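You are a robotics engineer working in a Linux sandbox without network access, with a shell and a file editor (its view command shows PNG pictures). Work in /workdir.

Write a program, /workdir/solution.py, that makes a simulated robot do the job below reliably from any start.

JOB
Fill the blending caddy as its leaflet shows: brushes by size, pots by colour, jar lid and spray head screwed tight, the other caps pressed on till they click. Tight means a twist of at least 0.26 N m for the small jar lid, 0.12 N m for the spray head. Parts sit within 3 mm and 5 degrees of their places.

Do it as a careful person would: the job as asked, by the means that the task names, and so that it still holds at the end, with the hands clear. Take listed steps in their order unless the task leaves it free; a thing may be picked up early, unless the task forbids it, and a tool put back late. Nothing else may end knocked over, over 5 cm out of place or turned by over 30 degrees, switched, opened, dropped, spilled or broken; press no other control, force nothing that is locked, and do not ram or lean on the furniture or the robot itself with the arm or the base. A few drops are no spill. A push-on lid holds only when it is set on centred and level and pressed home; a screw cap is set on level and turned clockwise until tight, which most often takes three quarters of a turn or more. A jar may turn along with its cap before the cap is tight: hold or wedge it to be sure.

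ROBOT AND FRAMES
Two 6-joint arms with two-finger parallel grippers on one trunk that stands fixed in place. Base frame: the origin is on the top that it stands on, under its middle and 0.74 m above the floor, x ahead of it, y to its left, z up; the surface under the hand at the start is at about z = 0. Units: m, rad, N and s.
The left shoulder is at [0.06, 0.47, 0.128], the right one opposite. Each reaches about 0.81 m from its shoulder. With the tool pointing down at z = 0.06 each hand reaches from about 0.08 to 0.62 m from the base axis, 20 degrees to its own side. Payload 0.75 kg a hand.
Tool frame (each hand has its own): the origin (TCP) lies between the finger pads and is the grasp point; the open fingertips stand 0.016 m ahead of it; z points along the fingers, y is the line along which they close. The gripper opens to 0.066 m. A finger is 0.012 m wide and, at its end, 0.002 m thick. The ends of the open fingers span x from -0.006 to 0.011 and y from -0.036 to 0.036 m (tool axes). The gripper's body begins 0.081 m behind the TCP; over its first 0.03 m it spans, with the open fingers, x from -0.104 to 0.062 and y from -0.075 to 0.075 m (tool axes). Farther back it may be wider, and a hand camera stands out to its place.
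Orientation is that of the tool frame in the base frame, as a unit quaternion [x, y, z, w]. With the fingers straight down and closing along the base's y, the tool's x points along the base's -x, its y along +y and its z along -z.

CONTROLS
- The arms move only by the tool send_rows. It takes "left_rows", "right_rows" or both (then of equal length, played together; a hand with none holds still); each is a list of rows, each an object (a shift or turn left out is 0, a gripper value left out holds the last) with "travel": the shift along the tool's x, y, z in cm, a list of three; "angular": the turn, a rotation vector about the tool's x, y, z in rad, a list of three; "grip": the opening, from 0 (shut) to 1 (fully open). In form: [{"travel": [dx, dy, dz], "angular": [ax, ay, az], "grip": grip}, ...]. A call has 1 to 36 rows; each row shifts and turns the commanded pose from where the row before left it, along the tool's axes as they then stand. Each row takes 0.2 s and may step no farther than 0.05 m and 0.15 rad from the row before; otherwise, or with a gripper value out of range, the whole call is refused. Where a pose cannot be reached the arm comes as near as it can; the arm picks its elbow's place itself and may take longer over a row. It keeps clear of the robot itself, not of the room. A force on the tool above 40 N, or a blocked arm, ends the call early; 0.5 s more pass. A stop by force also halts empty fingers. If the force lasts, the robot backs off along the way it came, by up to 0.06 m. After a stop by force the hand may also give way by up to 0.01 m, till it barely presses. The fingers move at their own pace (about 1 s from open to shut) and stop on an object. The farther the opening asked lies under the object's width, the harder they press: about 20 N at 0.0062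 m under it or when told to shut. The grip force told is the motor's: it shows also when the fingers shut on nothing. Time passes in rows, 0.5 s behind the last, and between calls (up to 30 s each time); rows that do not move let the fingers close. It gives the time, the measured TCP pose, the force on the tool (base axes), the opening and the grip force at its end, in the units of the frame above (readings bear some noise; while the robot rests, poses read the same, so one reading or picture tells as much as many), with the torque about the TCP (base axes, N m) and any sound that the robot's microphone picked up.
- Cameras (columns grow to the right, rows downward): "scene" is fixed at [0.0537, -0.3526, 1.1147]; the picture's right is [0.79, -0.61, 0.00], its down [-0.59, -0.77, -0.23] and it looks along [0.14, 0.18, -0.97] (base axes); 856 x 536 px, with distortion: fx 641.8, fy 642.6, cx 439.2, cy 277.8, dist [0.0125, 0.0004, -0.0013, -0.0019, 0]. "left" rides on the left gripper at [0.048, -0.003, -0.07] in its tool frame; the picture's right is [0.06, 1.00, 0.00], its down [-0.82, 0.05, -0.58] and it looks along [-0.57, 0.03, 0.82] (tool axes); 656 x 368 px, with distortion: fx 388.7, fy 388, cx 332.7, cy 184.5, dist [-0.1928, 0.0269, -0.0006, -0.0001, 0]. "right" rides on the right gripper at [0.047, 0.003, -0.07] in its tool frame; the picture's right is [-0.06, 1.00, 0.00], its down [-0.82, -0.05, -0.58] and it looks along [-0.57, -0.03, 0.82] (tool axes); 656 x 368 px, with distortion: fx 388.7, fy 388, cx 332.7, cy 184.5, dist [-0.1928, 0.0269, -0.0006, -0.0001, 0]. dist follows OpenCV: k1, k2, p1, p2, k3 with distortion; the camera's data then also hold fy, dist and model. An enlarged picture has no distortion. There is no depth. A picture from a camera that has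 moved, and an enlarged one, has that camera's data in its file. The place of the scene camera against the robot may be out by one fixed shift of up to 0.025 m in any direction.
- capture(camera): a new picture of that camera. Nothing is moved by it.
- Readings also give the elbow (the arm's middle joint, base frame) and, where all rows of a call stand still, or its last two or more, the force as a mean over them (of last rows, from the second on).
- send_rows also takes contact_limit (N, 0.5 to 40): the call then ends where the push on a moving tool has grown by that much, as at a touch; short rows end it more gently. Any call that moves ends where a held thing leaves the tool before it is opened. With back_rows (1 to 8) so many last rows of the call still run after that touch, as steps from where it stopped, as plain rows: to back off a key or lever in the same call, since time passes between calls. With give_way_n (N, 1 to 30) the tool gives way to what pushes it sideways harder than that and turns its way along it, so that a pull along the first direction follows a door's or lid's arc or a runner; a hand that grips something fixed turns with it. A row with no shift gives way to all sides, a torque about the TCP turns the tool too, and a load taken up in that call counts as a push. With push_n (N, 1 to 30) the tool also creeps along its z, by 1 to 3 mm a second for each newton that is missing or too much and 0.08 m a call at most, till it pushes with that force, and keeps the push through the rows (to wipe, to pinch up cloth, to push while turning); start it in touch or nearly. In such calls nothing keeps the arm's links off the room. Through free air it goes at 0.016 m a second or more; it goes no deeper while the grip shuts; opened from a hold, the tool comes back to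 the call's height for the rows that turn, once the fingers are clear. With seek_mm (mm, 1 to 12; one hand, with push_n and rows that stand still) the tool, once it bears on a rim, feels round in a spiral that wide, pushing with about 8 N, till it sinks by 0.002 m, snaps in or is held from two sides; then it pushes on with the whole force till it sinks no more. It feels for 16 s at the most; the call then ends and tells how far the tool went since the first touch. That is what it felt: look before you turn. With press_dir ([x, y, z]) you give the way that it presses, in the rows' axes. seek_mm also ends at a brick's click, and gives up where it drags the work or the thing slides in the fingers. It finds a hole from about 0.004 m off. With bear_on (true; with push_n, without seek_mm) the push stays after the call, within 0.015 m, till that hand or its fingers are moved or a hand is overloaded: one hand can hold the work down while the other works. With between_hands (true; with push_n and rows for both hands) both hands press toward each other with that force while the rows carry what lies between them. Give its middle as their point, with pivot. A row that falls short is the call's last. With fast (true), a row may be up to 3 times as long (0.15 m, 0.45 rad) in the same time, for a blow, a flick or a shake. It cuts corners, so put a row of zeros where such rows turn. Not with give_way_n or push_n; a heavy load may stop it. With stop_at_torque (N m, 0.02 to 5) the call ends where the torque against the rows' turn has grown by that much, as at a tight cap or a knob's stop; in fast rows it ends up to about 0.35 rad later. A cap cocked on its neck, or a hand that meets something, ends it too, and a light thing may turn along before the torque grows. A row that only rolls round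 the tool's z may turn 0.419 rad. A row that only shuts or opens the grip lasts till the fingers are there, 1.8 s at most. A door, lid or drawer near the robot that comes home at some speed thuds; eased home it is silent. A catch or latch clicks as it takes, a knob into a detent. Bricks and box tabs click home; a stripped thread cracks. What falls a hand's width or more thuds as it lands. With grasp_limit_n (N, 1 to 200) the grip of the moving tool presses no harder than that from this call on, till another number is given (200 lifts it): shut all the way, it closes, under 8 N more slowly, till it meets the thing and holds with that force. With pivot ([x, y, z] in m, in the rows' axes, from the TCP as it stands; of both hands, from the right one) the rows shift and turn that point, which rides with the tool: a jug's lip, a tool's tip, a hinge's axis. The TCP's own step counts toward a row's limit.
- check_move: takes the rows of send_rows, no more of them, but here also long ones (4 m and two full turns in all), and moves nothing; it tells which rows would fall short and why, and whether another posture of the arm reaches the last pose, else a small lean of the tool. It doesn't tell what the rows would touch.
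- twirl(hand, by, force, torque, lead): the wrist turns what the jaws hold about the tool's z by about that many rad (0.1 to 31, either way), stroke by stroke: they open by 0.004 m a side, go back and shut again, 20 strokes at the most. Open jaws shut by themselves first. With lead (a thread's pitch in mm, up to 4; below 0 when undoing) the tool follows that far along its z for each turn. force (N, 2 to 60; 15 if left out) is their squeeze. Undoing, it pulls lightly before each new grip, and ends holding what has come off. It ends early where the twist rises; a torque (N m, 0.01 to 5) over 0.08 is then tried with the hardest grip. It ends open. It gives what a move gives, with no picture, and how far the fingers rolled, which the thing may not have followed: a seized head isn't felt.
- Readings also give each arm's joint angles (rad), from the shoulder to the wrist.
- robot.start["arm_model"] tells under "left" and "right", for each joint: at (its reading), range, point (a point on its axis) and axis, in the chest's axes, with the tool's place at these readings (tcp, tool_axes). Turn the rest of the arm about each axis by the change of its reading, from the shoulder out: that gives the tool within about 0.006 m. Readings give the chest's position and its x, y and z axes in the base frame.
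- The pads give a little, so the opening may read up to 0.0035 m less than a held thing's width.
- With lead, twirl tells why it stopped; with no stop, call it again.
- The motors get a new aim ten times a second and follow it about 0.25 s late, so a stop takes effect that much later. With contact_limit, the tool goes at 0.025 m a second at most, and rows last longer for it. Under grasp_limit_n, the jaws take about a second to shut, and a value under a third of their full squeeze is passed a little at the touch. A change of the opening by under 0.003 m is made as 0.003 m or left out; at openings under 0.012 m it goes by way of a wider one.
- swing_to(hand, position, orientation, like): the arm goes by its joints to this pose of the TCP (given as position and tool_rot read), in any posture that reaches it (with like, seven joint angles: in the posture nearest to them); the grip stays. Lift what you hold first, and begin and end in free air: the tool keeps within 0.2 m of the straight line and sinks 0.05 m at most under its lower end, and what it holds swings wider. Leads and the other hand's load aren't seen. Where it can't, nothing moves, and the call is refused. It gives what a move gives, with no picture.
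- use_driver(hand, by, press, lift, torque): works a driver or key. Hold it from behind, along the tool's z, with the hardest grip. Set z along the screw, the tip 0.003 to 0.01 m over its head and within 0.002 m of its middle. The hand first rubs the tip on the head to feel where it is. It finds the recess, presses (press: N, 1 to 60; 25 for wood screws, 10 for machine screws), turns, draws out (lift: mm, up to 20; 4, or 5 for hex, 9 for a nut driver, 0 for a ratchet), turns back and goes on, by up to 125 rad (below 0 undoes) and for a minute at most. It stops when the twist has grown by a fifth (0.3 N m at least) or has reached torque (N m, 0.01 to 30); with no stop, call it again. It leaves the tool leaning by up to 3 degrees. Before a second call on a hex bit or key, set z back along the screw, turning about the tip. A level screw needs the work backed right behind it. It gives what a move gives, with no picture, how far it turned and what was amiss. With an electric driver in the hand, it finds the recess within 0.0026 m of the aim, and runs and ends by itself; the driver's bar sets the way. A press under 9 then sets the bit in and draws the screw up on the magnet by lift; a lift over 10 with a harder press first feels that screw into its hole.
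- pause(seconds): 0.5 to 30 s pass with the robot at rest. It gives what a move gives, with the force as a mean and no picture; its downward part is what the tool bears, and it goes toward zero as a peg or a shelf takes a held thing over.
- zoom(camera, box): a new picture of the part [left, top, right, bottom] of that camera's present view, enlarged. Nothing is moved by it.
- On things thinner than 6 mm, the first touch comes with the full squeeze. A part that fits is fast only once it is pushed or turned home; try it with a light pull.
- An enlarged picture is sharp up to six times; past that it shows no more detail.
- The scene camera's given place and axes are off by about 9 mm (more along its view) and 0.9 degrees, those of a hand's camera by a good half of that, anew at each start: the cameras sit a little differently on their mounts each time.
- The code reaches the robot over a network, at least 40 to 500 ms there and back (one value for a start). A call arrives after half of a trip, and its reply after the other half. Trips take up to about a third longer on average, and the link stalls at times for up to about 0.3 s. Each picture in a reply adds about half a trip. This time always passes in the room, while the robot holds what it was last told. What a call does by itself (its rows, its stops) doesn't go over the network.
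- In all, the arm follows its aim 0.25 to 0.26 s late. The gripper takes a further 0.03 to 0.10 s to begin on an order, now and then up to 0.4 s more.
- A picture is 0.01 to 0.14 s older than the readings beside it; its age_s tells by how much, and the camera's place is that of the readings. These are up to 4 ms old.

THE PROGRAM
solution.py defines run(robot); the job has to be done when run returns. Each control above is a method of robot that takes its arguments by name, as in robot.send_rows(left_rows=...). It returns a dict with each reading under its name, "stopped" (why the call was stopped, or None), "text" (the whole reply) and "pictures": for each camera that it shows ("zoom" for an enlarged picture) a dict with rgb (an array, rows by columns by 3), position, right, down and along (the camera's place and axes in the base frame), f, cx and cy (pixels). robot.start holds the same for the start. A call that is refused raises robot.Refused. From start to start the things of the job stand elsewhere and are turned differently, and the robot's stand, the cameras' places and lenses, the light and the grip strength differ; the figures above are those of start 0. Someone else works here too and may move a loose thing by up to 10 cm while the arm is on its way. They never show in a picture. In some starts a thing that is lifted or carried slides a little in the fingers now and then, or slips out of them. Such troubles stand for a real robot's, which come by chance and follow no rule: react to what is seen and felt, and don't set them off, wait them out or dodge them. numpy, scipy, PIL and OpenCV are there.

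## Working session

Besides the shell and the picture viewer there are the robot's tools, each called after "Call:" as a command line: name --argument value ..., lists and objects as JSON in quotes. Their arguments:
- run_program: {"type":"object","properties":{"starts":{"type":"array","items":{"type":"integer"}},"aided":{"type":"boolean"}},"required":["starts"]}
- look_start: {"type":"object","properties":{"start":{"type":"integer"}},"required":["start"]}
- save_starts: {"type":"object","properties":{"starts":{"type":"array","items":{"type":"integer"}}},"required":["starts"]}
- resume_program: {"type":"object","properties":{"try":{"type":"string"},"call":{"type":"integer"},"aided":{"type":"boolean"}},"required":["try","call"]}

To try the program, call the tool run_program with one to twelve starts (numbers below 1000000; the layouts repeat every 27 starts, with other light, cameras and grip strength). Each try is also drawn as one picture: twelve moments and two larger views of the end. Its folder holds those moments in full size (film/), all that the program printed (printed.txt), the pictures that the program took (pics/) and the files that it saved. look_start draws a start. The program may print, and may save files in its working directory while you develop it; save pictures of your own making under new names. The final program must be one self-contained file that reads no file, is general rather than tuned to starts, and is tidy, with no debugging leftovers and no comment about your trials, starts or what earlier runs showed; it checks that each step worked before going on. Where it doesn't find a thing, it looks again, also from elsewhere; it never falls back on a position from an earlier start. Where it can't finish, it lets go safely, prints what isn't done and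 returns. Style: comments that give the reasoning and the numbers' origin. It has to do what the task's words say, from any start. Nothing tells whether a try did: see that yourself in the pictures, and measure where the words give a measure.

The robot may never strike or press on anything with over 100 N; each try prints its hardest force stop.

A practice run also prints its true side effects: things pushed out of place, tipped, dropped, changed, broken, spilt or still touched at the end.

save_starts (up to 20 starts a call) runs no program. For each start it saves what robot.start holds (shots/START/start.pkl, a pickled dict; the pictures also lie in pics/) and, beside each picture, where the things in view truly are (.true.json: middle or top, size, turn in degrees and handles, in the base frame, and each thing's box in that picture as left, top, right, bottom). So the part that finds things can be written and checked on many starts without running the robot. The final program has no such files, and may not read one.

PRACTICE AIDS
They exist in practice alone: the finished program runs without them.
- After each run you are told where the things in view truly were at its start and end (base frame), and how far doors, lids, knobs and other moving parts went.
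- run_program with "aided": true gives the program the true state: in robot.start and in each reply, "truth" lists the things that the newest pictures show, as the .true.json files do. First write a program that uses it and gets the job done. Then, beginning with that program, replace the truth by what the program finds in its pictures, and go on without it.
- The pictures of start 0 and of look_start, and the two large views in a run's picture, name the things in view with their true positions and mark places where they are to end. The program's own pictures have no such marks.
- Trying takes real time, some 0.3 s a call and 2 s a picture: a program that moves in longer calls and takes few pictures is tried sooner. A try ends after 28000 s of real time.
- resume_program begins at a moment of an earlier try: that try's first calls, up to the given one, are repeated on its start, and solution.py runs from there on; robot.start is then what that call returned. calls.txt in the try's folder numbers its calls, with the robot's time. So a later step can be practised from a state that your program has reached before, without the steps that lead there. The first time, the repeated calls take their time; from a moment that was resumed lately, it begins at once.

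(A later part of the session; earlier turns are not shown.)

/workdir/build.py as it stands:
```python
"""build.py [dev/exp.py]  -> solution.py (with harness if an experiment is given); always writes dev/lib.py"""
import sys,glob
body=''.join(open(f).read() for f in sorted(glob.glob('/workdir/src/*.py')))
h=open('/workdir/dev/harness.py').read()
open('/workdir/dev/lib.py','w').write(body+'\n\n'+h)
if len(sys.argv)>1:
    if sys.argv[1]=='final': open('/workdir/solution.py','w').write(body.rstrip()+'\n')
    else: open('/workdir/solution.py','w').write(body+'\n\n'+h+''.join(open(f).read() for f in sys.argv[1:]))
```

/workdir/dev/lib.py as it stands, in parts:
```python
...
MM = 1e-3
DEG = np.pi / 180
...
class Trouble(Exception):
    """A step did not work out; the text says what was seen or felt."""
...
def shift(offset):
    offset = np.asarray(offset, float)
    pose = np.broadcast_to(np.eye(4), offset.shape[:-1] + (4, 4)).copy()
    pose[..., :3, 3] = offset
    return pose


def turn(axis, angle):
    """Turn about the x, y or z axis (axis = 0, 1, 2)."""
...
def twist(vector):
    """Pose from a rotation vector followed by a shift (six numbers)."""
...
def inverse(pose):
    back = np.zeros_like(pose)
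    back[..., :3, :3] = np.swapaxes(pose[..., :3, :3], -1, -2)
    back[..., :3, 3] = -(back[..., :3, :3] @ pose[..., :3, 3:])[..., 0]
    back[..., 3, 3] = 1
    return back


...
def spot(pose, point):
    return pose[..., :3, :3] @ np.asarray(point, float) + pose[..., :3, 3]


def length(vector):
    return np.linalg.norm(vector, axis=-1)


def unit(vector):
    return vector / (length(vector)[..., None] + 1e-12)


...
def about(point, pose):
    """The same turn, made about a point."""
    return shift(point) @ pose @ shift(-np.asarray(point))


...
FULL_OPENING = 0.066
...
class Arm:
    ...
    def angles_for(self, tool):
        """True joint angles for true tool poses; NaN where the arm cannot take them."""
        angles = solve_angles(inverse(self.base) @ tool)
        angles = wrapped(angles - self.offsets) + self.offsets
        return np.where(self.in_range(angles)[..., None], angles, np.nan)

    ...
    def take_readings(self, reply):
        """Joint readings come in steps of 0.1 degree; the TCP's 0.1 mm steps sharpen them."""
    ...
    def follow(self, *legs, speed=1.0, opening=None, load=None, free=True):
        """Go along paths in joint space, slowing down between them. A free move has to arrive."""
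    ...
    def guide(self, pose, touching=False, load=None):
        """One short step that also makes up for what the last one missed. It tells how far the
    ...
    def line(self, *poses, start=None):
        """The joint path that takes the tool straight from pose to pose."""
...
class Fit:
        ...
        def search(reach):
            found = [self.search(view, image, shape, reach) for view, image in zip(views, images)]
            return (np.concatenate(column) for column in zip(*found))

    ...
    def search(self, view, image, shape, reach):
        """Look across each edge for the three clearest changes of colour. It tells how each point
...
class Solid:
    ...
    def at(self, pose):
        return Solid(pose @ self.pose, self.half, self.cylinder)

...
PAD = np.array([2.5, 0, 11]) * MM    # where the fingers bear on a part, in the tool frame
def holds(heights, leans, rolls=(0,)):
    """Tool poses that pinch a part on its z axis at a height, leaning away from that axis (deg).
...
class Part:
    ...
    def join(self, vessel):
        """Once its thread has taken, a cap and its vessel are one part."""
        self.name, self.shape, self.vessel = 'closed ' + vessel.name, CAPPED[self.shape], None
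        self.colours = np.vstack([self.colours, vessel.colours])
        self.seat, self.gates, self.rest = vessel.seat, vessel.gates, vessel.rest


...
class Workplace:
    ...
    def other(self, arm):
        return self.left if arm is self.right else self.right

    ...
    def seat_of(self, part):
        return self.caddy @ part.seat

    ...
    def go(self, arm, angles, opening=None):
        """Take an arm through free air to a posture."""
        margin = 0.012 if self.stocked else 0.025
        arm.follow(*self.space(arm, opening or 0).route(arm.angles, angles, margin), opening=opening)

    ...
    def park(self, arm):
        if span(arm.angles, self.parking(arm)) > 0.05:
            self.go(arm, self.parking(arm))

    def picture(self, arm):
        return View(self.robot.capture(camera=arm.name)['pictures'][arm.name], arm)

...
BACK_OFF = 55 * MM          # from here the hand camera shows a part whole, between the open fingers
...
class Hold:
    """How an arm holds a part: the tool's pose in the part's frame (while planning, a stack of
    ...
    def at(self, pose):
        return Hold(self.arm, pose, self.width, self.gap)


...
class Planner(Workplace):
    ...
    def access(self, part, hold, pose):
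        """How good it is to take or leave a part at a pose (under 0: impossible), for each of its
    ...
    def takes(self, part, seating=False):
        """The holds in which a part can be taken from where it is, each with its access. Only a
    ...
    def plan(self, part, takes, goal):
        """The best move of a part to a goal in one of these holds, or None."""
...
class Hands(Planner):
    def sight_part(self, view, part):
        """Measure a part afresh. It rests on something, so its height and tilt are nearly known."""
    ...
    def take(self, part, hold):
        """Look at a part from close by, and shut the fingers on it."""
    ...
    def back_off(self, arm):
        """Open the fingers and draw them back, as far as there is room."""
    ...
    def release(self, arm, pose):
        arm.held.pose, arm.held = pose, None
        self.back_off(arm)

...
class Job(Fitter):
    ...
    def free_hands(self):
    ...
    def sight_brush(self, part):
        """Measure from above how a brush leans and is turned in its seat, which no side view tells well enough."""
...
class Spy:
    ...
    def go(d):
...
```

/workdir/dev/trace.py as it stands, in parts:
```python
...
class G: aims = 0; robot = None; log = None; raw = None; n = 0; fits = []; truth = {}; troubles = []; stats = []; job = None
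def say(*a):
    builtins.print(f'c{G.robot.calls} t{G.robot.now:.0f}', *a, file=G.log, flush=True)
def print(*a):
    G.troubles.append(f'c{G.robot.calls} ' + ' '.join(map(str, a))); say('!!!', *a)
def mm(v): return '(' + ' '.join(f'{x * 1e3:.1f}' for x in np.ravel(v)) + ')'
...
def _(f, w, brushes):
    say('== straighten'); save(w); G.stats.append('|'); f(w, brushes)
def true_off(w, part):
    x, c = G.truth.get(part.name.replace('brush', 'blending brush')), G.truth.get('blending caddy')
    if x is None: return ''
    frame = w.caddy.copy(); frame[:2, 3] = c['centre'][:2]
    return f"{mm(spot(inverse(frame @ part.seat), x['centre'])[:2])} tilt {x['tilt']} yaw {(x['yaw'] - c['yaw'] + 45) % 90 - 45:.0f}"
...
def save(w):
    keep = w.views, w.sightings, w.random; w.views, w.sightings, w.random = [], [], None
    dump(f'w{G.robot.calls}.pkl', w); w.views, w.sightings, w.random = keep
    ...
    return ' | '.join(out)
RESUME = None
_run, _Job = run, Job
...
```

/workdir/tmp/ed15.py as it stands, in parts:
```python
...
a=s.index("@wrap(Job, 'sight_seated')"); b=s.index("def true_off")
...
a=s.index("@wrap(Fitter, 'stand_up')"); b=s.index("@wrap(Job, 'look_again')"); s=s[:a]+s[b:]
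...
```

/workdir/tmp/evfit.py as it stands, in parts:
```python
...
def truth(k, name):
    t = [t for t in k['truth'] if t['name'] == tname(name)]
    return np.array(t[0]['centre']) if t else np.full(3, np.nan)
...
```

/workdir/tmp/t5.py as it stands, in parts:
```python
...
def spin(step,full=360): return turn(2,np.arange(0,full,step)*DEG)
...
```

```bash
cd /workdir; cp -r src tmp/src_c16a; cat > dev/e19.py <<'EOF'
RESUME = None
def truth_now(w):
    t = G.robot.robot.capture(camera='scene').get('truth', []); t = t['things'] if isinstance(t, dict) else t
    for x in t: G.truth[x['name']] = x
    return {p: G.truth[p.name.replace('brush', 'blending brush')] for p in w.parts.values() if isinstance(p.shape, Brush)}
def guide_up(w, part, squeeze, over=0, only=None):
    seat, before = w.seat_of(part), part.pose
    lean = unit(spot(inverse(seat) @ before, part.shape.top * Z) * [1, 1, 0]); ranked = []
    kinds = [(*part.shape.holds[0], 7 * MM), (holds([183], [0, -15, 15, -30, 30]), 6.6 * MM, 14 * MM)]
    for arm, (k, (poses, width, gap)) in itertools.product(w.arms, enumerate(kinds)):
        if only is not None and k != only: continue
        hold = Hold(arm, poses, width, gap); merit, _ = w.access(part, hold, seat)
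        al = abs(poses[:, :3, 1] @ lean)[:, None]
        score = np.where(merit > 2.5, merit + 8 * al, -9); i, j = np.unravel_index(score.argmax(), score.shape)
        ranked.append((score[i, j], hold.at(turn(2, part.shape.spins[j]) @ poses[i]), k, al[i, 0], merit[i, j]))
    score, hold, k, al, merit = max(ranked, key=lambda r: r[0]); arm = hold.arm
    if score < 0: raise Trouble('no hold')
    w.park(w.other(arm)); tool = seat @ hold.pose
    w.go(arm, arm.angles_for(tool @ shift(-BACK_OFF * Z)), hold.opening)
    seen, arm.hold = w.sight_part(w.picture(arm), part), hold
    pad, along = spot(hold.pose, PAD), tool[:3, 1]; off = spot(before, pad) - spot(seat, pad)
    tool = shift(spot(seen, pad) - along * (along @ (off + over * unit(off))) - spot(tool, PAD)) @ tool
    arm.follow(arm.line(tool @ shift(-0.03 * Z), tool @ shift(-9 * MM * Z)), speed=0.7)
    for back in (6, 3, 0, 0, 0, 0):
        arm.guide(tool @ shift(-back * MM * Z)); miss = arm.tool[:3, 3] - spot(tool, -back * MM * Z)
        if not back and length(miss) < 1.3 * MM and abs(miss @ along) < 0.5 * MM: break
    row = {'grip': 0 if squeeze else (hold.width + 1 * MM) / FULL_OPENING}
    arm.take_readings(w.robot.send_rows(**{arm.name + '_rows': [row]}, grasp_limit_n=3))
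    o = arm.opening; sg = np.sign(off @ along)
    info = f'{arm.name[0]} {"side top".split()[k]} {"sq" if squeeze else "gap"} al {al:.2f} m {merit:.1f} w {o * 1e3:.1f}/{hold.width * 1e3:.1f} miss {sg * miss @ along * 1e3:.1f} abs {sg * (spot(tool, PAD) - spot(seat, pad)) @ along * 1e3:.1f}'
    part.pose = seat; w.back_off(arm); return info
def straighten(w, brushes):
    say('== straighten'); save(w); rng = np.random.default_rng(5); t0 = time.time()
    while time.time() - t0 < LIMIT:
        t = truth_now(w); down = [p for p in brushes if t[p]['tilt'] >= 2]
        try:
            if not down:
                for p in rng.choice(brushes, 2, replace=False):
                    p.pose = w.seat_of(p); arm = w.take(p, w.plan(p, w.takes(p, True), w.seat_of(p)).hold); a = rng.uniform(0, 6.3)
                    tool = about(spot(w.seat_of(p), 30 * MM * Z), twist(np.r_[2 * DEG * np.cos(a), 2 * DEG * np.sin(a), 0, 0, 0, 0])) @ arm.tool
                    arm.guide(tool); arm.guide(tool); w.release(arm, w.seat_of(p))
                say('## toppled'); continue
            p = rng.choice(down); w.sight_brush(p); lean = spot(inverse(w.seat_of(p)) @ p.pose, p.shape.top * Z)[:2]
            info = guide_up(w, p, rng.random() < .5); n = truth_now(w)
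            say('##', p.name[:3], mm(lean), info, f'tilt {t[p]["tilt"]}>{n[p]["tilt"]} yaw {n[p]["yaw"] - t[p]["yaw"]:.0f} at', true_off(w, p).split(' tilt')[0], 'knocked', sum(t[o]['tilt'] < 2 <= n[o]['tilt'] for o in brushes if o is not p), 'of', sum(t[o]['tilt'] < 2 for o in brushes))
        except Trouble as e:
            say('## trouble', e); w.free_hands()
    raise Trouble('enough')
LIMIT = 200
Job.straighten = straighten
Job.stage = lambda w, part: None
judge = lambda: ''
EOF
sed -i "s#^RESUME = None#RESUME = '/workdir/runs/063_start206/w439.pkl'#" dev/e19.py; python3 build.py dev/trace.py dev/e19.py
```

```text
(no output)
```

Call:
resume_program --try "063_start206" --call 439 --aided true

```text
start 206: the program ran to its end; ended at 880 s after 188 calls; force stops 0; side effects: none; picture: runs/065_start206/film.png
truly, at the start (base frame, m): blending caddy middle [0.304, -0.175, 0.045], turned -89.0 degrees; white paint pot middle [0.269, 0.031, 0.022], turned -96.0 degrees; teal paint pot middle [0.115, 0.078, 0.022], turned -104.0 degrees; blue paint pot middle [0.205, 0.038, 0.022], turned -81.0 degrees; purple paint pot middle [0.258, 0.105, 0.022], turned -85.0 degrees; small mist bottle middle [0.137, 0.231, 0.037], turned 115.0 degrees; small retarder jar middle [0.459, 0.168, 0.031], turned -65.0 degrees; rinse cup middle [0.087, -0.06, 0.033], turned -7.0 degrees; brush bridge middle [0.345, -0.355, 0.005], turned 0.0 degrees; white blending brush middle [0.319, -0.523, 0.018], turned 99.0 degrees; green blending brush middle [0.304, -0.421, 0.019], turned 99.0 degrees; blue blending brush middle [0.339, -0.628, 0.02], turned 99.0 degrees; red blending brush middle [0.317, -0.473, 0.021], turned 99.0 degrees; black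 blending brush middle [0.336, -0.575, 0.021], turned 99.0 degrees; white pot lid middle [0.343, 0.196, 0.006], turned -106.0 degrees; teal pot lid middle [0.357, 0.02, 0.006], turned -90.0 degrees
truly, at the end (base frame, m): blending caddy middle [0.304, -0.175, 0.045], turned -89.0 degrees; white paint pot middle [0.269, 0.031, 0.022], turned -96.0 degrees; teal paint pot middle [0.115, 0.078, 0.022], turned -104.0 degrees; blue paint pot middle [0.205, 0.038, 0.022], turned -81.0 degrees; purple paint pot middle [0.258, 0.105, 0.022], turned -85.0 degrees; small mist bottle middle [0.137, 0.231, 0.037], turned 115.0 degrees; small retarder jar middle [0.459, 0.168, 0.031], turned -65.0 degrees; rinse cup middle [0.087, -0.06, 0.033], turned -7.0 degrees; brush bridge middle [0.379, -0.174, 0.079], turned -89.0 degrees; white blending brush middle [0.379, -0.081, 0.116], turned 91.0 degrees; green blending brush middle [0.377, -0.116, 0.117], turned 91.0 degrees; blue blending brush middle [0.377, -0.158, 0.119], turned 91.0 degrees; red blending brush middle [0.377, -0.209, 0.122], turned 96.0 degrees; black blending brush middle [0.38, -0.266, 0.124], turned 92.0 degrees; white pot lid middle [0.343, 0.196, 0.006], turned -106.0 degrees; teal pot lid middle [0.357, 0.02, 0.006], turned -90.0 degrees

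[c607 p31 sim 880 real 208 wait 163] cpu 19 ~whi ~whi ~gre ~blu ~blu ~bla ~bla ~bla ~red
c606 Giving up: enough.
c607 Not done: black brush (askew), red brush (askew), blue brush (askew), green brush (askew), white brush (askew), cup, jar, bottle, jar lid, spray head, overcap, purple pot, blue pot, teal pot, white pot, purple lid, blue lid, teal lid, white lid.
```

```bash
cd /workdir; grep -E "##|sight " runs/065_start206/log.txt | cut -c1-190 | sed 's/ t[0-9]* / /; s/turned.*//'
```

```text
c445   sight 66/103 merit 0.54 moved (0.6 0.6 -2.3) 
c452 ## whi (-3.0 4.4) l side gap al 0.96 m 4.0 w 10.8/10.2 miss -0.2 abs 0.6 tilt 2>2 yaw 0 at (2.2 3.7) knocked 0 of 2
c459   sight 38/40 merit 0.79 moved (0.3 0.6 -0.1) 
c469 ## whi (4.4 5.1) l side gap al 0.93 m 4.3 w 10.8/10.2 miss 0.5 abs 0.1 tilt 2>0 yaw 0 at (0.2 0.8) knocked 0 of 2
c475   sight 82/109 merit 0.56 moved (-2.0 0.9 -2.7) 
c482 ## gre (-4.5 5.1) r side sq al 0.88 m 3.7 w 11.6/11.8 miss 0.0 abs 0.3 tilt 2>2 yaw 1 at (0.1 2.6) knocked 0 of 3
c487   sight 67/108 merit 0.56 moved (-0.7 0.1 0.3) 
c497 ## blu (-0.6 6.6) r top sq al 1.00 m 4.6 w 6.9/6.6 miss -0.7 abs -0.4 tilt 2>2 yaw 0 at (0.1 2.4) knocked 0 of 3
c502   sight 67/101 merit 0.59 moved (-0.4 0.2 0.7) 
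c509 ## blu (0.2 5.7) r top sq al 1.00 m 4.6 w 7.0/6.6 miss -0.1 abs -0.5 tilt 2>0 yaw 0 at (0.0 -1.6) knocked 0 of 4
c512   sight 39/43 merit 0.74 moved (-0.5 0.9 -0.1) 
c525   sight 38/56 merit 0.40 moved (0.3 -1.2 -0.1) 
c535 ## toppled
c540   sight 38/53 merit 0.43 moved (-0.0 -0.3 -0.4) 
c547 ## bla (-4.4 -4.9) r side sq al 0.98 m 4.5 w 17.2/17.4 miss 0.0 abs -0.1 tilt 2>2 yaw 0 at (-1.8 -0.5) knocked 0 of 4
c552   sight 88/109 merit 0.53 moved (-2.9 -0.1 -1.8) 
c560 ## bla (-6.3 0.6) r side sq al 0.99 m 4.5 w 18.5/17.4 miss -0.2 abs -0.2 tilt 2>0 yaw 0 at (1.2 -0.6) knocked 0 of 4
c562   sight 45/59 merit 0.50 moved (-1.8 -0.8 -0.2) 
c573   sight 61/62 merit 0.74 moved (-1.5 0.2 -0.1) 
c582 ## toppled
c587   sight 49/58 merit 0.54 moved (1.1 -1.3 -0.5) 
c594 ## bla (8.8 -5.5) r side sq al 0.95 m 4.3 w 17.8/17.4 miss 0.1 abs 0.0 tilt 3>2 yaw 1 at (3.1 -1.6) knocked 0 of 2
c599   sight 96/141 merit 0.52 moved (-3.2 1.1 -2.2) 
c606 ## red (5.5 -4.3) r side gap al 0.95 m 3.8 w 17.8/15.6 miss -0.2 abs -0.2 tilt 2>2 yaw -1 at (2.1 -3.0) knocked 0 of 2
```

```bash
cd /workdir; python3 - <<'EOF'
s = open('dev/e19.py').read()
s = s.replace("RESUME = '/workdir/runs/063_start206/w439.pkl'", "RESUME = None").replace('LIMIT = 200', 'LIMIT = 600')
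s = s.replace("grasp_limit_n=3))", "grasp_limit_n=7 if squeeze else 3))")
s = s.replace("info = guide_up(w, p, rng.random() < .5); n = truth_now(w)", "over = rng.choice([0, .8, 1.6]); info = guide_up(w, p, rng.random() < .5, over * MM); n = truth_now(w); d = spot(inverse(w.seat_of(p)), n[p]['centre'])[:2] - spot(inverse(w.seat_of(p)), t[p]['centre'])[:2]; u = unit(lean); info += f' over {over} moved {d @ u * 1e3:.1f} {(d[1] * u[0] - d[0] * u[1]) * 1e3:.1f}'")
s = s.replace("rng = np.random.default_rng(5)", "rng = np.random.default_rng(int(time.time()))")
s += "\n_print = print\ndef print(*a):\n    if 'Not done' not in a[0]: _print(*a)\n"
open('dev/e19.py', 'w').write(s)
EOF
python3 build.py dev/trace.py dev/e19.py
```

```text
(no output)
```

Call:
run_program --starts '[203,208,210,213]' --aided true

```text
start 203: the program ran to its end; ended at 1348 s after 921 calls; force stops 0; side effects: none; picture: runs/066_start203/film.png
truly, at the start (base frame, m): blending caddy middle [0.306, -0.17, 0.045], turned -93.0 degrees; white paint pot middle [0.284, 0.021, 0.022], turned -108.0 degrees; teal paint pot middle [0.085, -0.022, 0.022], turned -97.0 degrees; blue paint pot middle [0.077, -0.119, 0.022], turned 99.0 degrees; purple paint pot middle [0.249, 0.091, 0.022], turned -94.0 degrees; small mist bottle middle [0.572, 0.144, 0.037], turned -17.0 degrees; small retarder jar middle [0.355, 0.15, 0.031], turned -92.0 degrees; rinse cup middle [0.558, 0.02, 0.033], turned 83.0 degrees; brush bridge middle [0.351, -0.361, 0.005], turned -2.0 degrees; white blending brush middle [0.306, -0.527, 0.018], turned 96.0 degrees; green blending brush middle [0.297, -0.424, 0.019], turned 96.0 degrees; blue blending brush middle [0.319, -0.633, 0.02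], turned 96.0 degrees; red blending brush middle [0.307, -0.477, 0.021], turned 96.0 degrees; black blending brush middle [0.319, -0.58, 0.021], turned 96.0 degrees; white pot lid middle [0.275, 0.174, 0.006], turned -85.0 degrees; teal pot lid middle [0.357, 0.02, 0.006], turned -90.0 degrees
truly, at the end (base frame, m): blending caddy middle [0.306, -0.17, 0.045], turned -93.0 degrees; white paint pot middle [0.284, 0.021, 0.022], turned -108.0 degrees; teal paint pot middle [0.085, -0.022, 0.022], turned -97.0 degrees; blue paint pot middle [0.077, -0.119, 0.022], turned 99.0 degrees; purple paint pot middle [0.249, 0.091, 0.022], turned -94.0 degrees; small mist bottle middle [0.572, 0.144, 0.037], turned -17.0 degrees; small retarder jar middle [0.355, 0.15, 0.031], turned -92.0 degrees; rinse cup middle [0.558, 0.02, 0.033], turned 83.0 degrees; brush bridge middle [0.381, -0.174, 0.079], turned -93.0 degrees; white blending brush middle [0.387, -0.078, 0.116], turned 87.0 degrees; green blending brush middle [0.384, -0.116, 0.117], turned 87.0 degrees; blue blending brush middle [0.379, -0.159, 0.119], turned 87.0 degrees; red blending brush middle [0.379, -0.21, 0.122], turned 87.0 degrees; black blending brush middle [0.377, -0.263, 0.124], turned 84.0 degrees; white pot lid middle [0.275, 0.174, 0.006], turned -85.0 degrees; teal pot lid middle [0.357, 0.02, 0.006], turned -90.0 degrees

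[c870 p146 sim 1348 real 1193 wait 968] cpu 125 ~bla ~blu ~bla ~whi ~blu ~blu ~red ~gre ~whi ~red ~bla ~red ~red ~whi ~red ~whi ~red ~red ~red ~red ~bla ~bla ~bla
c869 Giving up: enough.

start 208: the program ran to its end; ended at 1610 s after 891 calls; force stops 0; side effects: none; picture: runs/066_start208/film.png
truly, at the start (base frame, m): blending caddy middle [0.295, -0.22, 0.045], turned -90.0 degrees; white paint pot middle [0.269, -0.024, 0.022], turned -86.0 degrees; teal paint pot middle [0.083, -0.102, 0.022], turned 5.0 degrees; blue paint pot middle [0.18, -0.028, 0.022], turned -113.0 degrees; purple paint pot middle [0.292, 0.037, 0.022], turned -88.0 degrees; small mist bottle middle [0.538, 0.07, 0.037], turned -86.0 degrees; small retarder jar middle [0.405, 0.142, 0.031], turned -79.0 degrees; rinse cup middle [0.127, 0.05, 0.033], turned 81.0 degrees; brush bridge middle [0.345, -0.405, 0.005], turned 0.0 degrees; white blending brush middle [0.298, -0.564, 0.018], turned 90.0 degrees; green blending brush middle [0.298, -0.461, 0.019], turned 90.0 degrees; blue blending brush middle [0.301, -0.671, 0.02], turned 90.0 degrees; red blending brush middle [0.303, -0.514, 0.021], turned 90.0 degrees; black blending brush middle [0.306, -0.618, 0.021], turned 90.0 degrees; white pot lid middle [0.245, 0.111, 0.006], turned -125.0 degrees; teal pot lid middle [0.334, -0.031, 0.006], turned -83.0 degrees
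truly, at the end (base frame, m): blending caddy middle [0.295, -0.22, 0.045], turned -90.0 degrees; white paint pot middle [0.269, -0.024, 0.022], turned -86.0 degrees; teal paint pot middle [0.083, -0.102, 0.022], turned 5.0 degrees; blue paint pot middle [0.18, -0.028, 0.022], turned -113.0 degrees; purple paint pot middle [0.292, 0.037, 0.022], turned -88.0 degrees; small mist bottle middle [0.538, 0.07, 0.037], turned -86.0 degrees; small retarder jar middle [0.405, 0.142, 0.031], turned -79.0 degrees; rinse cup middle [0.127, 0.05, 0.033], turned 81.0 degrees; brush bridge middle [0.37, -0.22, 0.079], turned -90.0 degrees; white blending brush middle [0.371, -0.123, 0.116], turned 90.0 degrees; green blending brush middle [0.371, -0.162, 0.117], turned 90.0 degrees; blue blending brush middle [0.371, -0.206, 0.119], turned 90.0 degrees; red blending brush middle [0.37, -0.251, 0.122], turned 91.0 degrees; black blending brush middle [0.371, -0.309, 0.124], turned 90.0 degrees; white pot lid middle [0.245, 0.111, 0.006], turned -125.0 degrees; teal pot lid middle [0.334, -0.031, 0.006], turned -83.0 degrees

[c848 p148 sim 1610 real 1324 wait 1110] cpu 123 ~bla ~red ~red ~red ~red ~red ~red ~gre ~blu ~red ~blu ~red ~whi ~red ~red ~red ~bla ~whi ~red
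c134 Trouble: the right arm was stopped: stopped in row 4 (right hand): the held thing left the tool; the commanded pose is now the measured one.
c847 Giving up: enough.

start 210: the program ran to its end; ended at 1465 s after 883 calls; force stops 0; side effects: none; picture: runs/066_start210/film.png
truly, at the start (base frame, m): blending caddy middle [0.283, -0.17, 0.045], turned -85.0 degrees; white paint pot middle [0.274, 0.032, 0.022], turned -87.0 degrees; teal paint pot middle [0.097, -0.002, 0.022], turned -152.0 degrees; blue paint pot middle [0.17, 0.043, 0.022], turned -98.0 degrees; purple paint pot middle [0.218, 0.111, 0.022], turned -111.0 degrees; small mist bottle middle [0.457, 0.25, 0.037], turned 134.0 degrees; small retarder jar middle [0.369, 0.197, 0.031], turned 179.0 degrees; rinse cup middle [0.593, 0.099, 0.033], turned 2.0 degrees; brush bridge middle [0.345, -0.355, 0.005], turned 0.0 degrees; white blending brush middle [0.341, -0.511, 0.018], turned 94.0 degrees; green blending brush middle [0.335, -0.409, 0.019], turned 94.0 degrees; blue blending brush middle [0.351, -0.618, 0.02], turned 94.0 degrees; red blending brush middle [0.343, -0.461, 0.021], turned 94.0 degrees; black blending brush middle [0.353, -0.565, 0.021], turned 94.0 degrees; white pot lid middle [0.294, 0.159, 0.006], turned -76.0 degrees; teal pot lid middle [0.355, 0.032, 0.006], turned -94.0 degrees
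truly, at the end (base frame, m): blending caddy middle [0.283, -0.17, 0.045], turned -85.0 degrees; white paint pot middle [0.274, 0.032, 0.022], turned -87.0 degrees; teal paint pot middle [0.097, -0.002, 0.022], turned -152.0 degrees; blue paint pot middle [0.17, 0.043, 0.022], turned -98.0 degrees; purple paint pot middle [0.218, 0.111, 0.022], turned -111.0 degrees; small mist bottle middle [0.457, 0.25, 0.037], turned 134.0 degrees; small retarder jar middle [0.369, 0.197, 0.031], turned 179.0 degrees; rinse cup middle [0.593, 0.099, 0.033], turned 2.0 degrees; brush bridge middle [0.358, -0.163, 0.079], turned -85.0 degrees; white blending brush middle [0.35, -0.066, 0.116], turned 95.0 degrees; green blending brush middle [0.352, -0.106, 0.117], turned 95.0 degrees; blue blending brush middle [0.357, -0.149, 0.119], turned 95.0 degrees; red blending brush middle [0.361, -0.198, 0.122], turned 95.0 degrees; black blending brush middle [0.365, -0.253, 0.124], turned 95.0 degrees; white pot lid middle [0.294, 0.159, 0.006], turned -76.0 degrees; teal pot lid middle [0.355, 0.032, 0.006], turned -94.0 degrees

[c836 p140 sim 1464 real 1245 wait 1031] cpu 118 bridge:1+ ~red ~red ~bla ~bla ~bla ~bla ~bla ~gre ~gre ~gre ~gre ~whi ~whi ~gre ~bla ~red ~blu ~blu ~red ~gre ~gre
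c835 Giving up: enough.

start 213: the program ran to its end; ended at 1333 s after 917 calls; force stops 0; side effects: none; picture: runs/066_start213/film.png
truly, at the start (base frame, m): blending caddy middle [0.272, -0.17, 0.045], turned 93.0 degrees; white paint pot middle [0.294, 0.021, 0.022], turned -82.0 degrees; teal paint pot middle [0.089, 0.033, 0.022], turned -95.0 degrees; blue paint pot middle [0.07, -0.065, 0.022], turned 121.0 degrees; purple paint pot middle [0.185, 0.034, 0.022], turned -89.0 degrees; small mist bottle middle [0.496, 0.242, 0.037], turned 2.0 degrees; small retarder jar middle [0.435, 0.138, 0.031], turned -71.0 degrees; rinse cup middle [0.61, 0.015, 0.033], turned 90.0 degrees; brush bridge middle [0.334, -0.356, 0.005], turned 0.0 degrees; white blending brush middle [0.349, -0.52, 0.018], turned 87.0 degrees; green blending brush middle [0.357, -0.418, 0.019], turned 87.0 degrees; blue blending brush middle [0.346, -0.627, 0.02], turned 87.0 degrees; red blending brush middle [0.358, -0.471, 0.021], turned 87.0 degrees; black blending brush middle [0.355, -0.575, 0.021], turned 87.0 degrees; white pot lid middle [0.323, 0.19, 0.006], turned -65.0 degrees; teal pot lid middle [0.419, 0.003, 0.006], turned -106.0 degrees
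truly, at the end (base frame, m): blending caddy middle [0.272, -0.17, 0.045], turned 93.0 degrees; white paint pot middle [0.294, 0.021, 0.022], turned -82.0 degrees; teal paint pot middle [0.089, 0.033, 0.022], turned -95.0 degrees; blue paint pot middle [0.07, -0.065, 0.022], turned 121.0 degrees; purple paint pot middle [0.185, 0.034, 0.022], turned -89.0 degrees; small mist bottle middle [0.496, 0.242, 0.037], turned 2.0 degrees; small retarder jar middle [0.435, 0.138, 0.031], turned -71.0 degrees; rinse cup middle [0.61, 0.015, 0.033], turned 90.0 degrees; brush bridge middle [0.197, -0.174, 0.079], turned 93.0 degrees; white blending brush middle [0.202, -0.27, 0.116], turned -86.0 degrees; green blending brush middle [0.198, -0.228, 0.117], turned -87.0 degrees; blue blending brush middle [0.198, -0.19, 0.119], turned -87.0 degrees; red blending brush middle [0.195, -0.137, 0.122], turned -85.0 degrees; black blending brush middle [0.195, -0.084, 0.124], turned -87.0 degrees; white pot lid middle [0.323, 0.19, 0.006], turned -65.0 degrees; teal pot lid middle [0.419, 0.003, 0.006], turned -106.0 degrees

[c864 p149 sim 1333 real 1162 wait 941] cpu 124 ~gre ~gre ~blu ~gre ~red ~red ~red ~bla ~gre ~bla ~bla ~bla ~gre ~whi ~bla ~gre ~bla ~bla ~blu ~whi ~gre ~bla ~red ~red
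c863 Giving up: enough.
```

```bash
cd /workdir; grep -hE "## " runs/066_start*/log.txt | grep -v toppled | sed 's/^c[0-9]* t[0-9]* ## //; s/ m [0-9.]* w/ w/; s/ at (.*) kn/ kn/; s/knocked/k/; s/tilt //; s/moved/mv/' | sort -k5,6 -k16,16 -s | cut -c1-120
```

```text
red (-5.9 -0.5) r side gap al 1.00 w 18.0/15.6 miss -0.3 abs -0.5 over 0.0 mv -3.0 0.1 2>0 yaw 2 k 0 of 3
whi (3.5 6.7) l side gap al 0.95 w 11.7/10.2 miss 0.1 abs 0.1 over 0.0 mv -4.0 -1.1 2>0 yaw 0 k 0 of 4
red (-4.1 4.6) r side gap al 0.88 w 17.0/15.6 miss 0.4 abs 0.2 over 0.0 mv -0.6 -2.2 2>2 yaw 2 k 0 of 4
red (7.2 1.9) r side gap al 0.97 w 17.0/15.6 miss 0.3 abs -0.5 over 0.0 mv -1.7 1.5 2>2 yaw -1 k 0 of 3
red (-8.0 1.2) r side gap al 1.00 w 17.0/15.6 miss -0.3 abs -0.1 over 0.0 mv -4.0 -0.6 3>0 yaw -1 k 0 of 4
gre (6.8 3.9) r side gap al 0.94 w 12.8/11.8 miss -0.2 abs 0.1 over 0.0 mv -0.8 0.6 3>2 yaw 0 k 0 of 4
bla (6.1 1.2) r side gap al 0.98 w 19.8/17.4 miss -0.0 abs -0.2 over 0.0 mv -1.4 2.4 2>2 yaw 0 k 0 of 3
bla (-4.2 3.3) r side gap al 0.98 w 18.3/17.4 miss 0.5 abs -0.7 over 0.8 mv -3.6 -0.4 2>0 yaw 1 k 0 of 4
bla (-4.5 6.5) r side gap al 1.00 w 18.7/17.4 miss 0.2 abs -0.5 over 0.8 mv -3.6 -0.1 2>0 yaw 0 k 0 of 2
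red (7.5 2.9) r side gap al 0.98 w 16.9/15.6 miss 0.1 abs -1.1 over 0.8 mv -1.3 2.5 3>2 yaw 0 k 0 of 3
red (7.4 -1.3) r side gap al 1.00 w 16.9/15.6 miss 0.1 abs -1.0 over 0.8 mv -3.9 -0.9 3>0 yaw 0 k 0 of 3
bla (5.4 -6.1) r side gap al 1.00 w 18.3/17.4 miss 0.4 abs -1.1 over 0.8 mv -3.6 0.3 3>0 yaw 0 k 0 of 2
red (7.1 1.3) r side gap al 0.98 w 17.0/15.6 miss 0.3 abs -1.2 over 0.8 mv -4.1 -0.2 2>0 yaw -4 k 0 of 3
red (7.4 3.8) r side gap al 0.95 w 16.8/15.6 miss -0.5 abs -1.0 over 0.8 mv -4.9 1.5 2>2 yaw 4 k 0 of 1
whi (-1.6 -7.4) l side gap al 1.00 w 11.6/10.2 miss -0.2 abs -0.9 over 0.8 mv -4.0 -0.4 3>0 yaw 0 k 1 of 4
blu (6.5 -2.3) r side gap al 0.99 w 14.6/13.6 miss 0.3 abs -0.8 over 0.8 mv -4.1 -0.1 3>0 yaw 0 k 0 of 3
gre (7.1 0.3) r side gap al 1.00 w 13.0/11.8 miss -0.4 abs -1.0 over 0.8 mv 0.0 0.0 2>2 yaw 0 k 0 of 3
bla (-6.7 -1.1) r side gap al 0.99 w 18.9/17.4 miss 0.3 abs -0.9 over 0.8 mv -4.1 -0.1 2>1 yaw -1 k 0 of 4
blu (4.9 4.7) r side gap al 0.91 w 15.0/13.6 miss 0.5 abs -0.7 over 0.8 mv -3.5 0.9 2>0 yaw 0 k 0 of 0
whi (-4.8 5.1) l side gap al 0.96 w 11.7/10.2 miss 0.1 abs -1.4 over 1.6 mv -3.6 0.4 2>0 yaw 0 k 0 of 3
bla (7.0 0.5) r side gap al 1.00 w 18.7/17.4 miss 0.2 abs -2.1 over 1.6 mv -1.0 1.0 2>1 yaw -3 k 0 of 4
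bla (6.6 6.0) r side gap al 0.99 w 18.0/17.4 miss -0.1 abs -2.3 over 1.6 mv -7.1 0.4 3>2 yaw -2 k 0 of 4
bla (-4.5 -5.1) r side gap al 1.00 w 18.0/17.4 miss -0.0 abs -1.5 over 1.6 mv -1.6 -1.2 2>1 yaw -1 k 0 of 4
gre (-5.7 0.5) r side gap al 1.00 w 12.8/11.8 miss 0.4 abs -1.7 over 1.6 mv -1.0 -3.0 2>2 yaw -1 k 0 of 4
red (6.6 -0.4) r side gap al 0.99 w 16.8/15.6 miss -0.2 abs -1.5 over 1.6 mv -1.0 0.0 2>1 yaw 0 k 1 of 2
gre (4.6 3.5) r side gap al 0.89 w 13.0/11.8 miss -0.2 abs -1.5 over 1.6 mv -3.7 1.9 2>1 yaw -1 k 0 of 4
gre (6.5 1.0) r side gap al 0.99 w 12.7/11.8 miss 0.1 abs -1.5 over 1.6 mv -2.9 0.6 2>1 yaw 0 k 0 of 4
gre (5.5 -2.0) r side gap al 0.99 w 13.9/11.8 miss 0.3 abs -1.8 over 1.6 mv -3.8 -1.1 2>0 yaw 0 k 1 of 4
gre (8.1 0.6) r side gap al 1.00 w 13.0/11.8 miss 0.4 abs -1.4 over 1.6 mv -3.0 0.4 3>0 yaw 0 k 0 of 2
red (7.5 0.3) r side gap al 1.00 w 17.0/15.6 miss -0.3 abs -1.3 over 1.6 mv -4.1 -0.6 3>0 yaw 1 k 0 of 4
red (5.4 1.9) r side sq al 0.94 w 15.4/15.6 miss -0.4 abs -0.2 over 0.0 mv -3.2 -0.1 2>0 yaw -1 k 0 of 3
bla (-4.0 7.7) r side sq al 1.00 w 17.0/17.4 miss 0.4 abs -0.2 over 0.0 mv -3.1 0.5 3>0 yaw 0 k 0 of 3
blu (-8.0 2.1) r side sq al 1.00 w 13.2/13.6 miss -0.1 abs -0.0 over 0.0 mv -3.9 -1.0 3>0 yaw 0 k 0 of 3
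red (-6.4 1.9) r side sq al 0.99 w 15.5/15.6 miss 0.3 abs -0.3 over 0.0 mv -3.8 -1.1 2>0 yaw 0 k 0 of 4
red (-7.9 -0.0) r side sq al 1.00 w 15.3/15.6 miss -0.4 abs -0.3 over 0.0 mv 0.0 0.0 3>3 yaw 2 k 0 of 4
whi (7.3 -8.4) l side sq al 0.99 w 9.6/10.2 miss 0.2 abs -0.5 over 0.0 mv -2.9 -2.8 4>3 yaw 0 k 0 of 3
gre (4.0 3.5) r side sq al 0.85 w 11.2/11.8 miss 0.0 abs 0.3 over 0.0 mv 0.0 0.0 2>1 yaw 0 k 0 of 4
bla (4.8 1.7) l side sq al 0.94 w 17.9/17.4 miss 0.1 abs -0.6 over 0.0 mv 0.0 0.0 2>2 yaw 0 k 0 of 3
bla (-1.8 -5.2) r side sq al 1.00 w 17.4/17.4 miss -0.5 abs -0.4 over 0.8 mv -3.7 -1.5 2>1 yaw 0 k 0 of 3
blu (7.5 2.7) r side sq al 0.99 w 13.2/13.6 miss -0.2 abs -1.0 over 0.8 mv -3.2 -0.1 3>0 yaw 1 k 1 of 4
whi (1.4 -8.4) l side sq al 1.00 w 9.5/10.2 miss 0.1 abs -0.8 over 0.8 mv -4.1 -0.5 3>0 yaw 0 k 0 of 3
blu (5.2 -2.4) r side sq al 0.97 w 13.2/13.6 miss 0.2 abs -1.3 over 0.8 mv -2.7 0.9 2>0 yaw 0 k 0 of 1
whi (-6.2 6.2) l side sq al 0.97 w 9.0/10.2 miss 0.8 abs -1.4 over 0.8 mv -2.1 -0.8 3>0 yaw 0 k 0 of 4
whi (-6.1 -0.8) r side sq al 0.99 w 9.0/10.2 miss -0.5 abs -0.7 over 0.8 mv -4.2 -1.4 2>0 yaw -1 k 0 of 3
bla (5.4 8.1) r side sq al 1.00 w 17.2/17.4 miss 0.0 abs -0.5 over 0.8 mv -0.4 -1.3 3>3 yaw 0 k 0 of 4
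bla (-8.4 5.7) r side sq al 0.96 w 17.6/17.4 miss 0.2 abs -1.3 over 0.8 mv -4.1 3.5 3>2 yaw 2 k 0 of 2
blu (-4.7 -2.6) r side sq al 0.95 w 13.6/13.6 miss 0.5 abs -1.1 over 0.8 mv -1.1 2.0 2>2 yaw 0 k 0 of 4
red (-6.1 -1.9) r side sq al 0.95 w 15.2/15.6 miss -0.4 abs -1.2 over 0.8 mv -3.5 -0.7 2>0 yaw 0 k 0 of 3
gre (6.2 1.3) r side sq al 1.00 w 11.3/11.8 miss 0.0 abs -0.9 over 0.8 mv -3.2 -0.2 2>1 yaw -1 k 0 of 4
bla (5.8 -0.3) r side sq al 1.00 w 17.7/17.4 miss 0.5 abs -0.6 over 0.8 mv -3.0 -1.0 2>0 yaw 1 k 0 of 3
bla (-7.3 2.0) r side sq al 0.97 w 17.9/17.4 miss 0.2 abs -1.1 over 0.8 mv -0.2 1.0 2>1 yaw 0 k 1 of 3
red (-7.4 -0.4) r side sq al 1.00 w 15.2/15.6 miss 0.2 abs -1.1 over 1.6 mv -1.0 0.0 3>2 yaw 0 k 0 of 3
bla (9.3 5.6) r side sq al 0.88 w 17.2/17.4 miss -0.1 abs -1.3 over 1.6 mv -3.7 -2.5 4>3 yaw -2 k 1 of 3
bla (-4.4 -5.8) r side sq al 0.99 w 17.2/17.4 miss 0.2 abs -1.6 over 1.6 mv -3.6 0.2 2>0 yaw 1 k 0 of 2
bla (5.5 -5.5) r side sq al 0.97 w 17.2/17.4 miss 0.1 abs -2.2 over 1.6 mv -4.1 1.8 2>2 yaw 0 k 0 of 2
red (6.2 1.3) r side sq al 1.00 w 15.5/15.6 miss -0.3 abs -1.5 over 1.6 mv -3.4 -1.1 2>0 yaw 0 k 0 of 2
whi (7.5 -3.8) r side sq al 0.97 w 9.1/10.2 miss 0.5 abs -1.0 over 1.6 mv -3.2 -0.3 3>0 yaw 0 k 0 of 1
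bla (4.1 3.9) l side sq al 1.00 w 17.9/17.4 miss -0.3 abs -1.5 over 1.6 mv -4.3 -1.2 2>1 yaw 0 k 0 of 3
red (2.9 -5.1) r top gap al 0.87 w 8.1/6.6 miss 0.5 abs -2.0 over 0.0 mv -0.9 2.7 2>3 yaw 0 k 0 of 3
red (2.4 6.5) r top gap al 0.94 w 8.0/6.6 miss 0.0 abs 0.8 over 0.0 mv 0.0 0.0 2>2 yaw -3 k 0 of 3
gre (-5.3 6.4) r top gap al 0.77 w 6.8/6.6 miss 0.5 abs 0.1 over 0.0 mv -2.1 2.1 3>2 yaw 6 k 0 of 4
red (-3.3 6.7) r top gap al 0.89 w 8.1/6.6 miss -0.0 abs -2.7 over 0.8 mv -3.7 1.6 2>2 yaw -6 k 0 of 2
gre (-3.8 6.3) r top gap al 0.85 w 6.9/6.6 miss 0.0 abs -0.2 over 0.8 mv -4.5 0.4 2>0 yaw 2 k 0 of 4
gre (-0.8 7.5) r top gap al 0.99 w 6.8/6.6 miss 0.2 abs -1.1 over 0.8 mv -1.4 -1.7 3>2 yaw 0 k 0 of 3
gre (-0.3 6.0) r top gap al 1.00 w 6.6/6.6 miss 0.3 abs -1.2 over 1.6 mv -2.0 1.0 2>1 yaw 0 k 0 of 2
red (-3.6 -5.5) r top gap al 0.84 w 7.9/6.6 miss -0.2 abs -3.7 over 1.6 mv -3.5 -3.7 2>2 yaw 0 k 2 of 4
red (2.9 6.6) r top gap al 0.92 w 8.1/6.6 miss 0.2 abs -3.4 over 1.6 mv -4.5 -2.2 2>2 yaw -2 k 0 of 3
red (-0.3 6.1) r top gap al 1.00 w 8.2/6.6 miss -0.2 abs -1.6 over 1.6 mv -0.9 1.1 2>1 yaw -3 k 0 of 4
red (3.1 7.6) r top gap al 0.93 w 8.2/6.6 miss 0.5 abs -1.5 over 1.6 mv -1.1 -2.6 3>2 yaw 0 k 0 of 3
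blu (0.1 -6.7) r top gap al 1.00 w 6.9/6.6 miss 0.3 abs -2.1 over 1.6 mv -4.0 -0.9 2>0 yaw 0 k 0 of 3
gre (5.9 -6.3) r top gap al 0.73 w 6.5/6.6 miss -0.1 abs -0.8 over 1.6 mv -2.1 2.2 3>2 yaw 1 k 0 of 3
red (1.2 7.8) r top gap al 0.99 w 8.2/6.6 miss 0.2 abs -1.5 over 1.6 mv -0.8 -2.1 3>2 yaw 0 k 0 of 2
whi (-1.6 -5.4) r top gap al 0.96 w 8.5/6.6 miss 0.5 abs -1.3 over 1.6 mv -4.4 1.0 2>2 yaw 6 k 0 of 3
red (4.1 4.9) r top sq al 0.76 w 8.4/6.6 miss 0.1 abs -0.5 over 0.0 mv 0.5 -2.2 2>2 yaw 1 k 0 of 3
bla (-0.0 -7.7) r top sq al 1.00 w 9.2/6.6 miss 0.4 abs -0.5 over 0.0 mv -4.0 -1.0 2>0 yaw 0 k 1 of 3
blu (-0.4 -6.1) r top sq al 1.00 w 7.2/6.6 miss -0.1 abs -2.5 over 0.0 mv -3.0 0.1 2>0 yaw 0 k 0 of 4
red (3.6 -4.8) r top sq al 0.80 w 8.1/6.6 miss -0.0 abs -0.1 over 0.0 mv -0.2 2.8 2>3 yaw -1 k 0 of 4
blu (5.2 6.6) r top sq al 0.79 w 7.5/6.6 miss -0.5 abs -0.6 over 0.8 mv -3.0 -2.6 3>2 yaw -1 k 0 of 1
bla (1.4 5.0) r top sq al 0.96 w 9.4/6.6 miss -0.5 abs -3.6 over 0.8 mv -2.5 -2.6 2>2 yaw 0 k 0 of 3
bla (-1.6 8.1) r top sq al 0.98 w 9.4/6.6 miss -0.1 abs -0.3 over 0.8 mv -2.4 -1.4 3>2 yaw 0 k 0 of 0
whi (0.7 -6.6) r top sq al 1.00 w 6.1/6.6 miss 0.1 abs -2.1 over 1.6 mv -4.0 0.4 2>0 yaw 3 k 0 of 3
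red (-1.7 7.5) r top sq al 0.98 w 8.4/6.6 miss 0.3 abs -1.6 over 1.6 mv -2.2 3.6 2>3 yaw 0 k 0 of 4
red (-2.4 5.9) r top sq al 0.93 w 8.4/6.6 miss -0.2 abs -1.1 over 1.6 mv -1.6 3.9 2>2 yaw 0 k 1 of 4
red (2.1 5.2) r top sq al 0.92 w 8.4/6.6 miss 0.1 abs -1.1 over 1.6 mv -0.7 -1.2 2>1 yaw 0 k 0 of 3
gre (-3.8 5.2) r top sq al 0.81 w 6.4/6.6 miss -0.2 abs -1.5 over 1.6 mv -2.8 -0.1 2>1 yaw 0 k 0 of 4
gre (2.5 5.2) r top sq al 0.90 w 6.4/6.6 miss -0.3 abs -1.4 over 1.6 mv -2.2 0.3 2>0 yaw 0 k 0 of 4
red (4.2 4.6) r top sq al 0.74 w 8.5/6.6 miss 0.2 abs -3.5 over 1.6 mv -0.8 -0.6 2>2 yaw 0 k 0 of 2
```

```bash
cd /workdir; python3 - <<'EOF'
import re, glob
for d in sorted(glob.glob('runs/066_start*')):
    out = []; tt = []
    for l in open(d + '/log.txt'):
        m = re.search(r'top \w+ brush m .* spin (\S+) .*yaw (\S+)', l)
        if m: spin = m.groups()
        m = re.search(r'## (\w+) .* top (\w+) al.* yaw (\S+) at', l)
        if m: out.append(f'{m[1]}{m[2][0]} {spin[0]}:{m[3]}')
        m = re.search(r'## (\w+) .* tilt \d>1 yaw \S+ at (\(.*\))', l)
        if m: tt.append(m[2])
    print(d, ' | '.join(out), '\n   tilt1 at', ' '.join(tt))
EOF
```

```text
runs/066_start203 blus 0.1:-1 | redg 6.1:-6 | greg 0.2:0 | redg -0.4:0 | redg 1.6:-2 | redg 0.2:0 
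   tilt1 at (-1.3 1.1) (-1.6 1.4) (1.6 0.3)
runs/066_start208 redg 2.4:-3 | redg -0.6:0 | reds -1.6:1 | greg -0.0:2 | blug 0.4:0 | whis -2.6:3 | reds -0.6:0 | blas 0.4:0 | reds 1.4:0 
   tilt1 at (-0.2 1.7)
runs/066_start210 redg 2.8:-3 | reds -0.2:0 | greg -5.7:6 | gres 1.3:0 | greg 0.3:0 | gres -0.2:0 | blus 0.3:0 
   tilt1 at (2.7 0.7) (-1.3 -1.4) (1.3 0.9) (2.7 -0.3) (2.3 2.7)
runs/066_start213 greg 0.5:1 | redg 1.1:0 | reds 0.0:0 | blas 0.5:0 | whig -5.5:6 | blas -0.4:0 | reds 1.5:-1 
   tilt1 at (-1.5 0.7) (-0.7 -0.4) (-0.5 0.6) (-2.4 -1.1) (1.6 -0.3) (0.6 -2.4)
```

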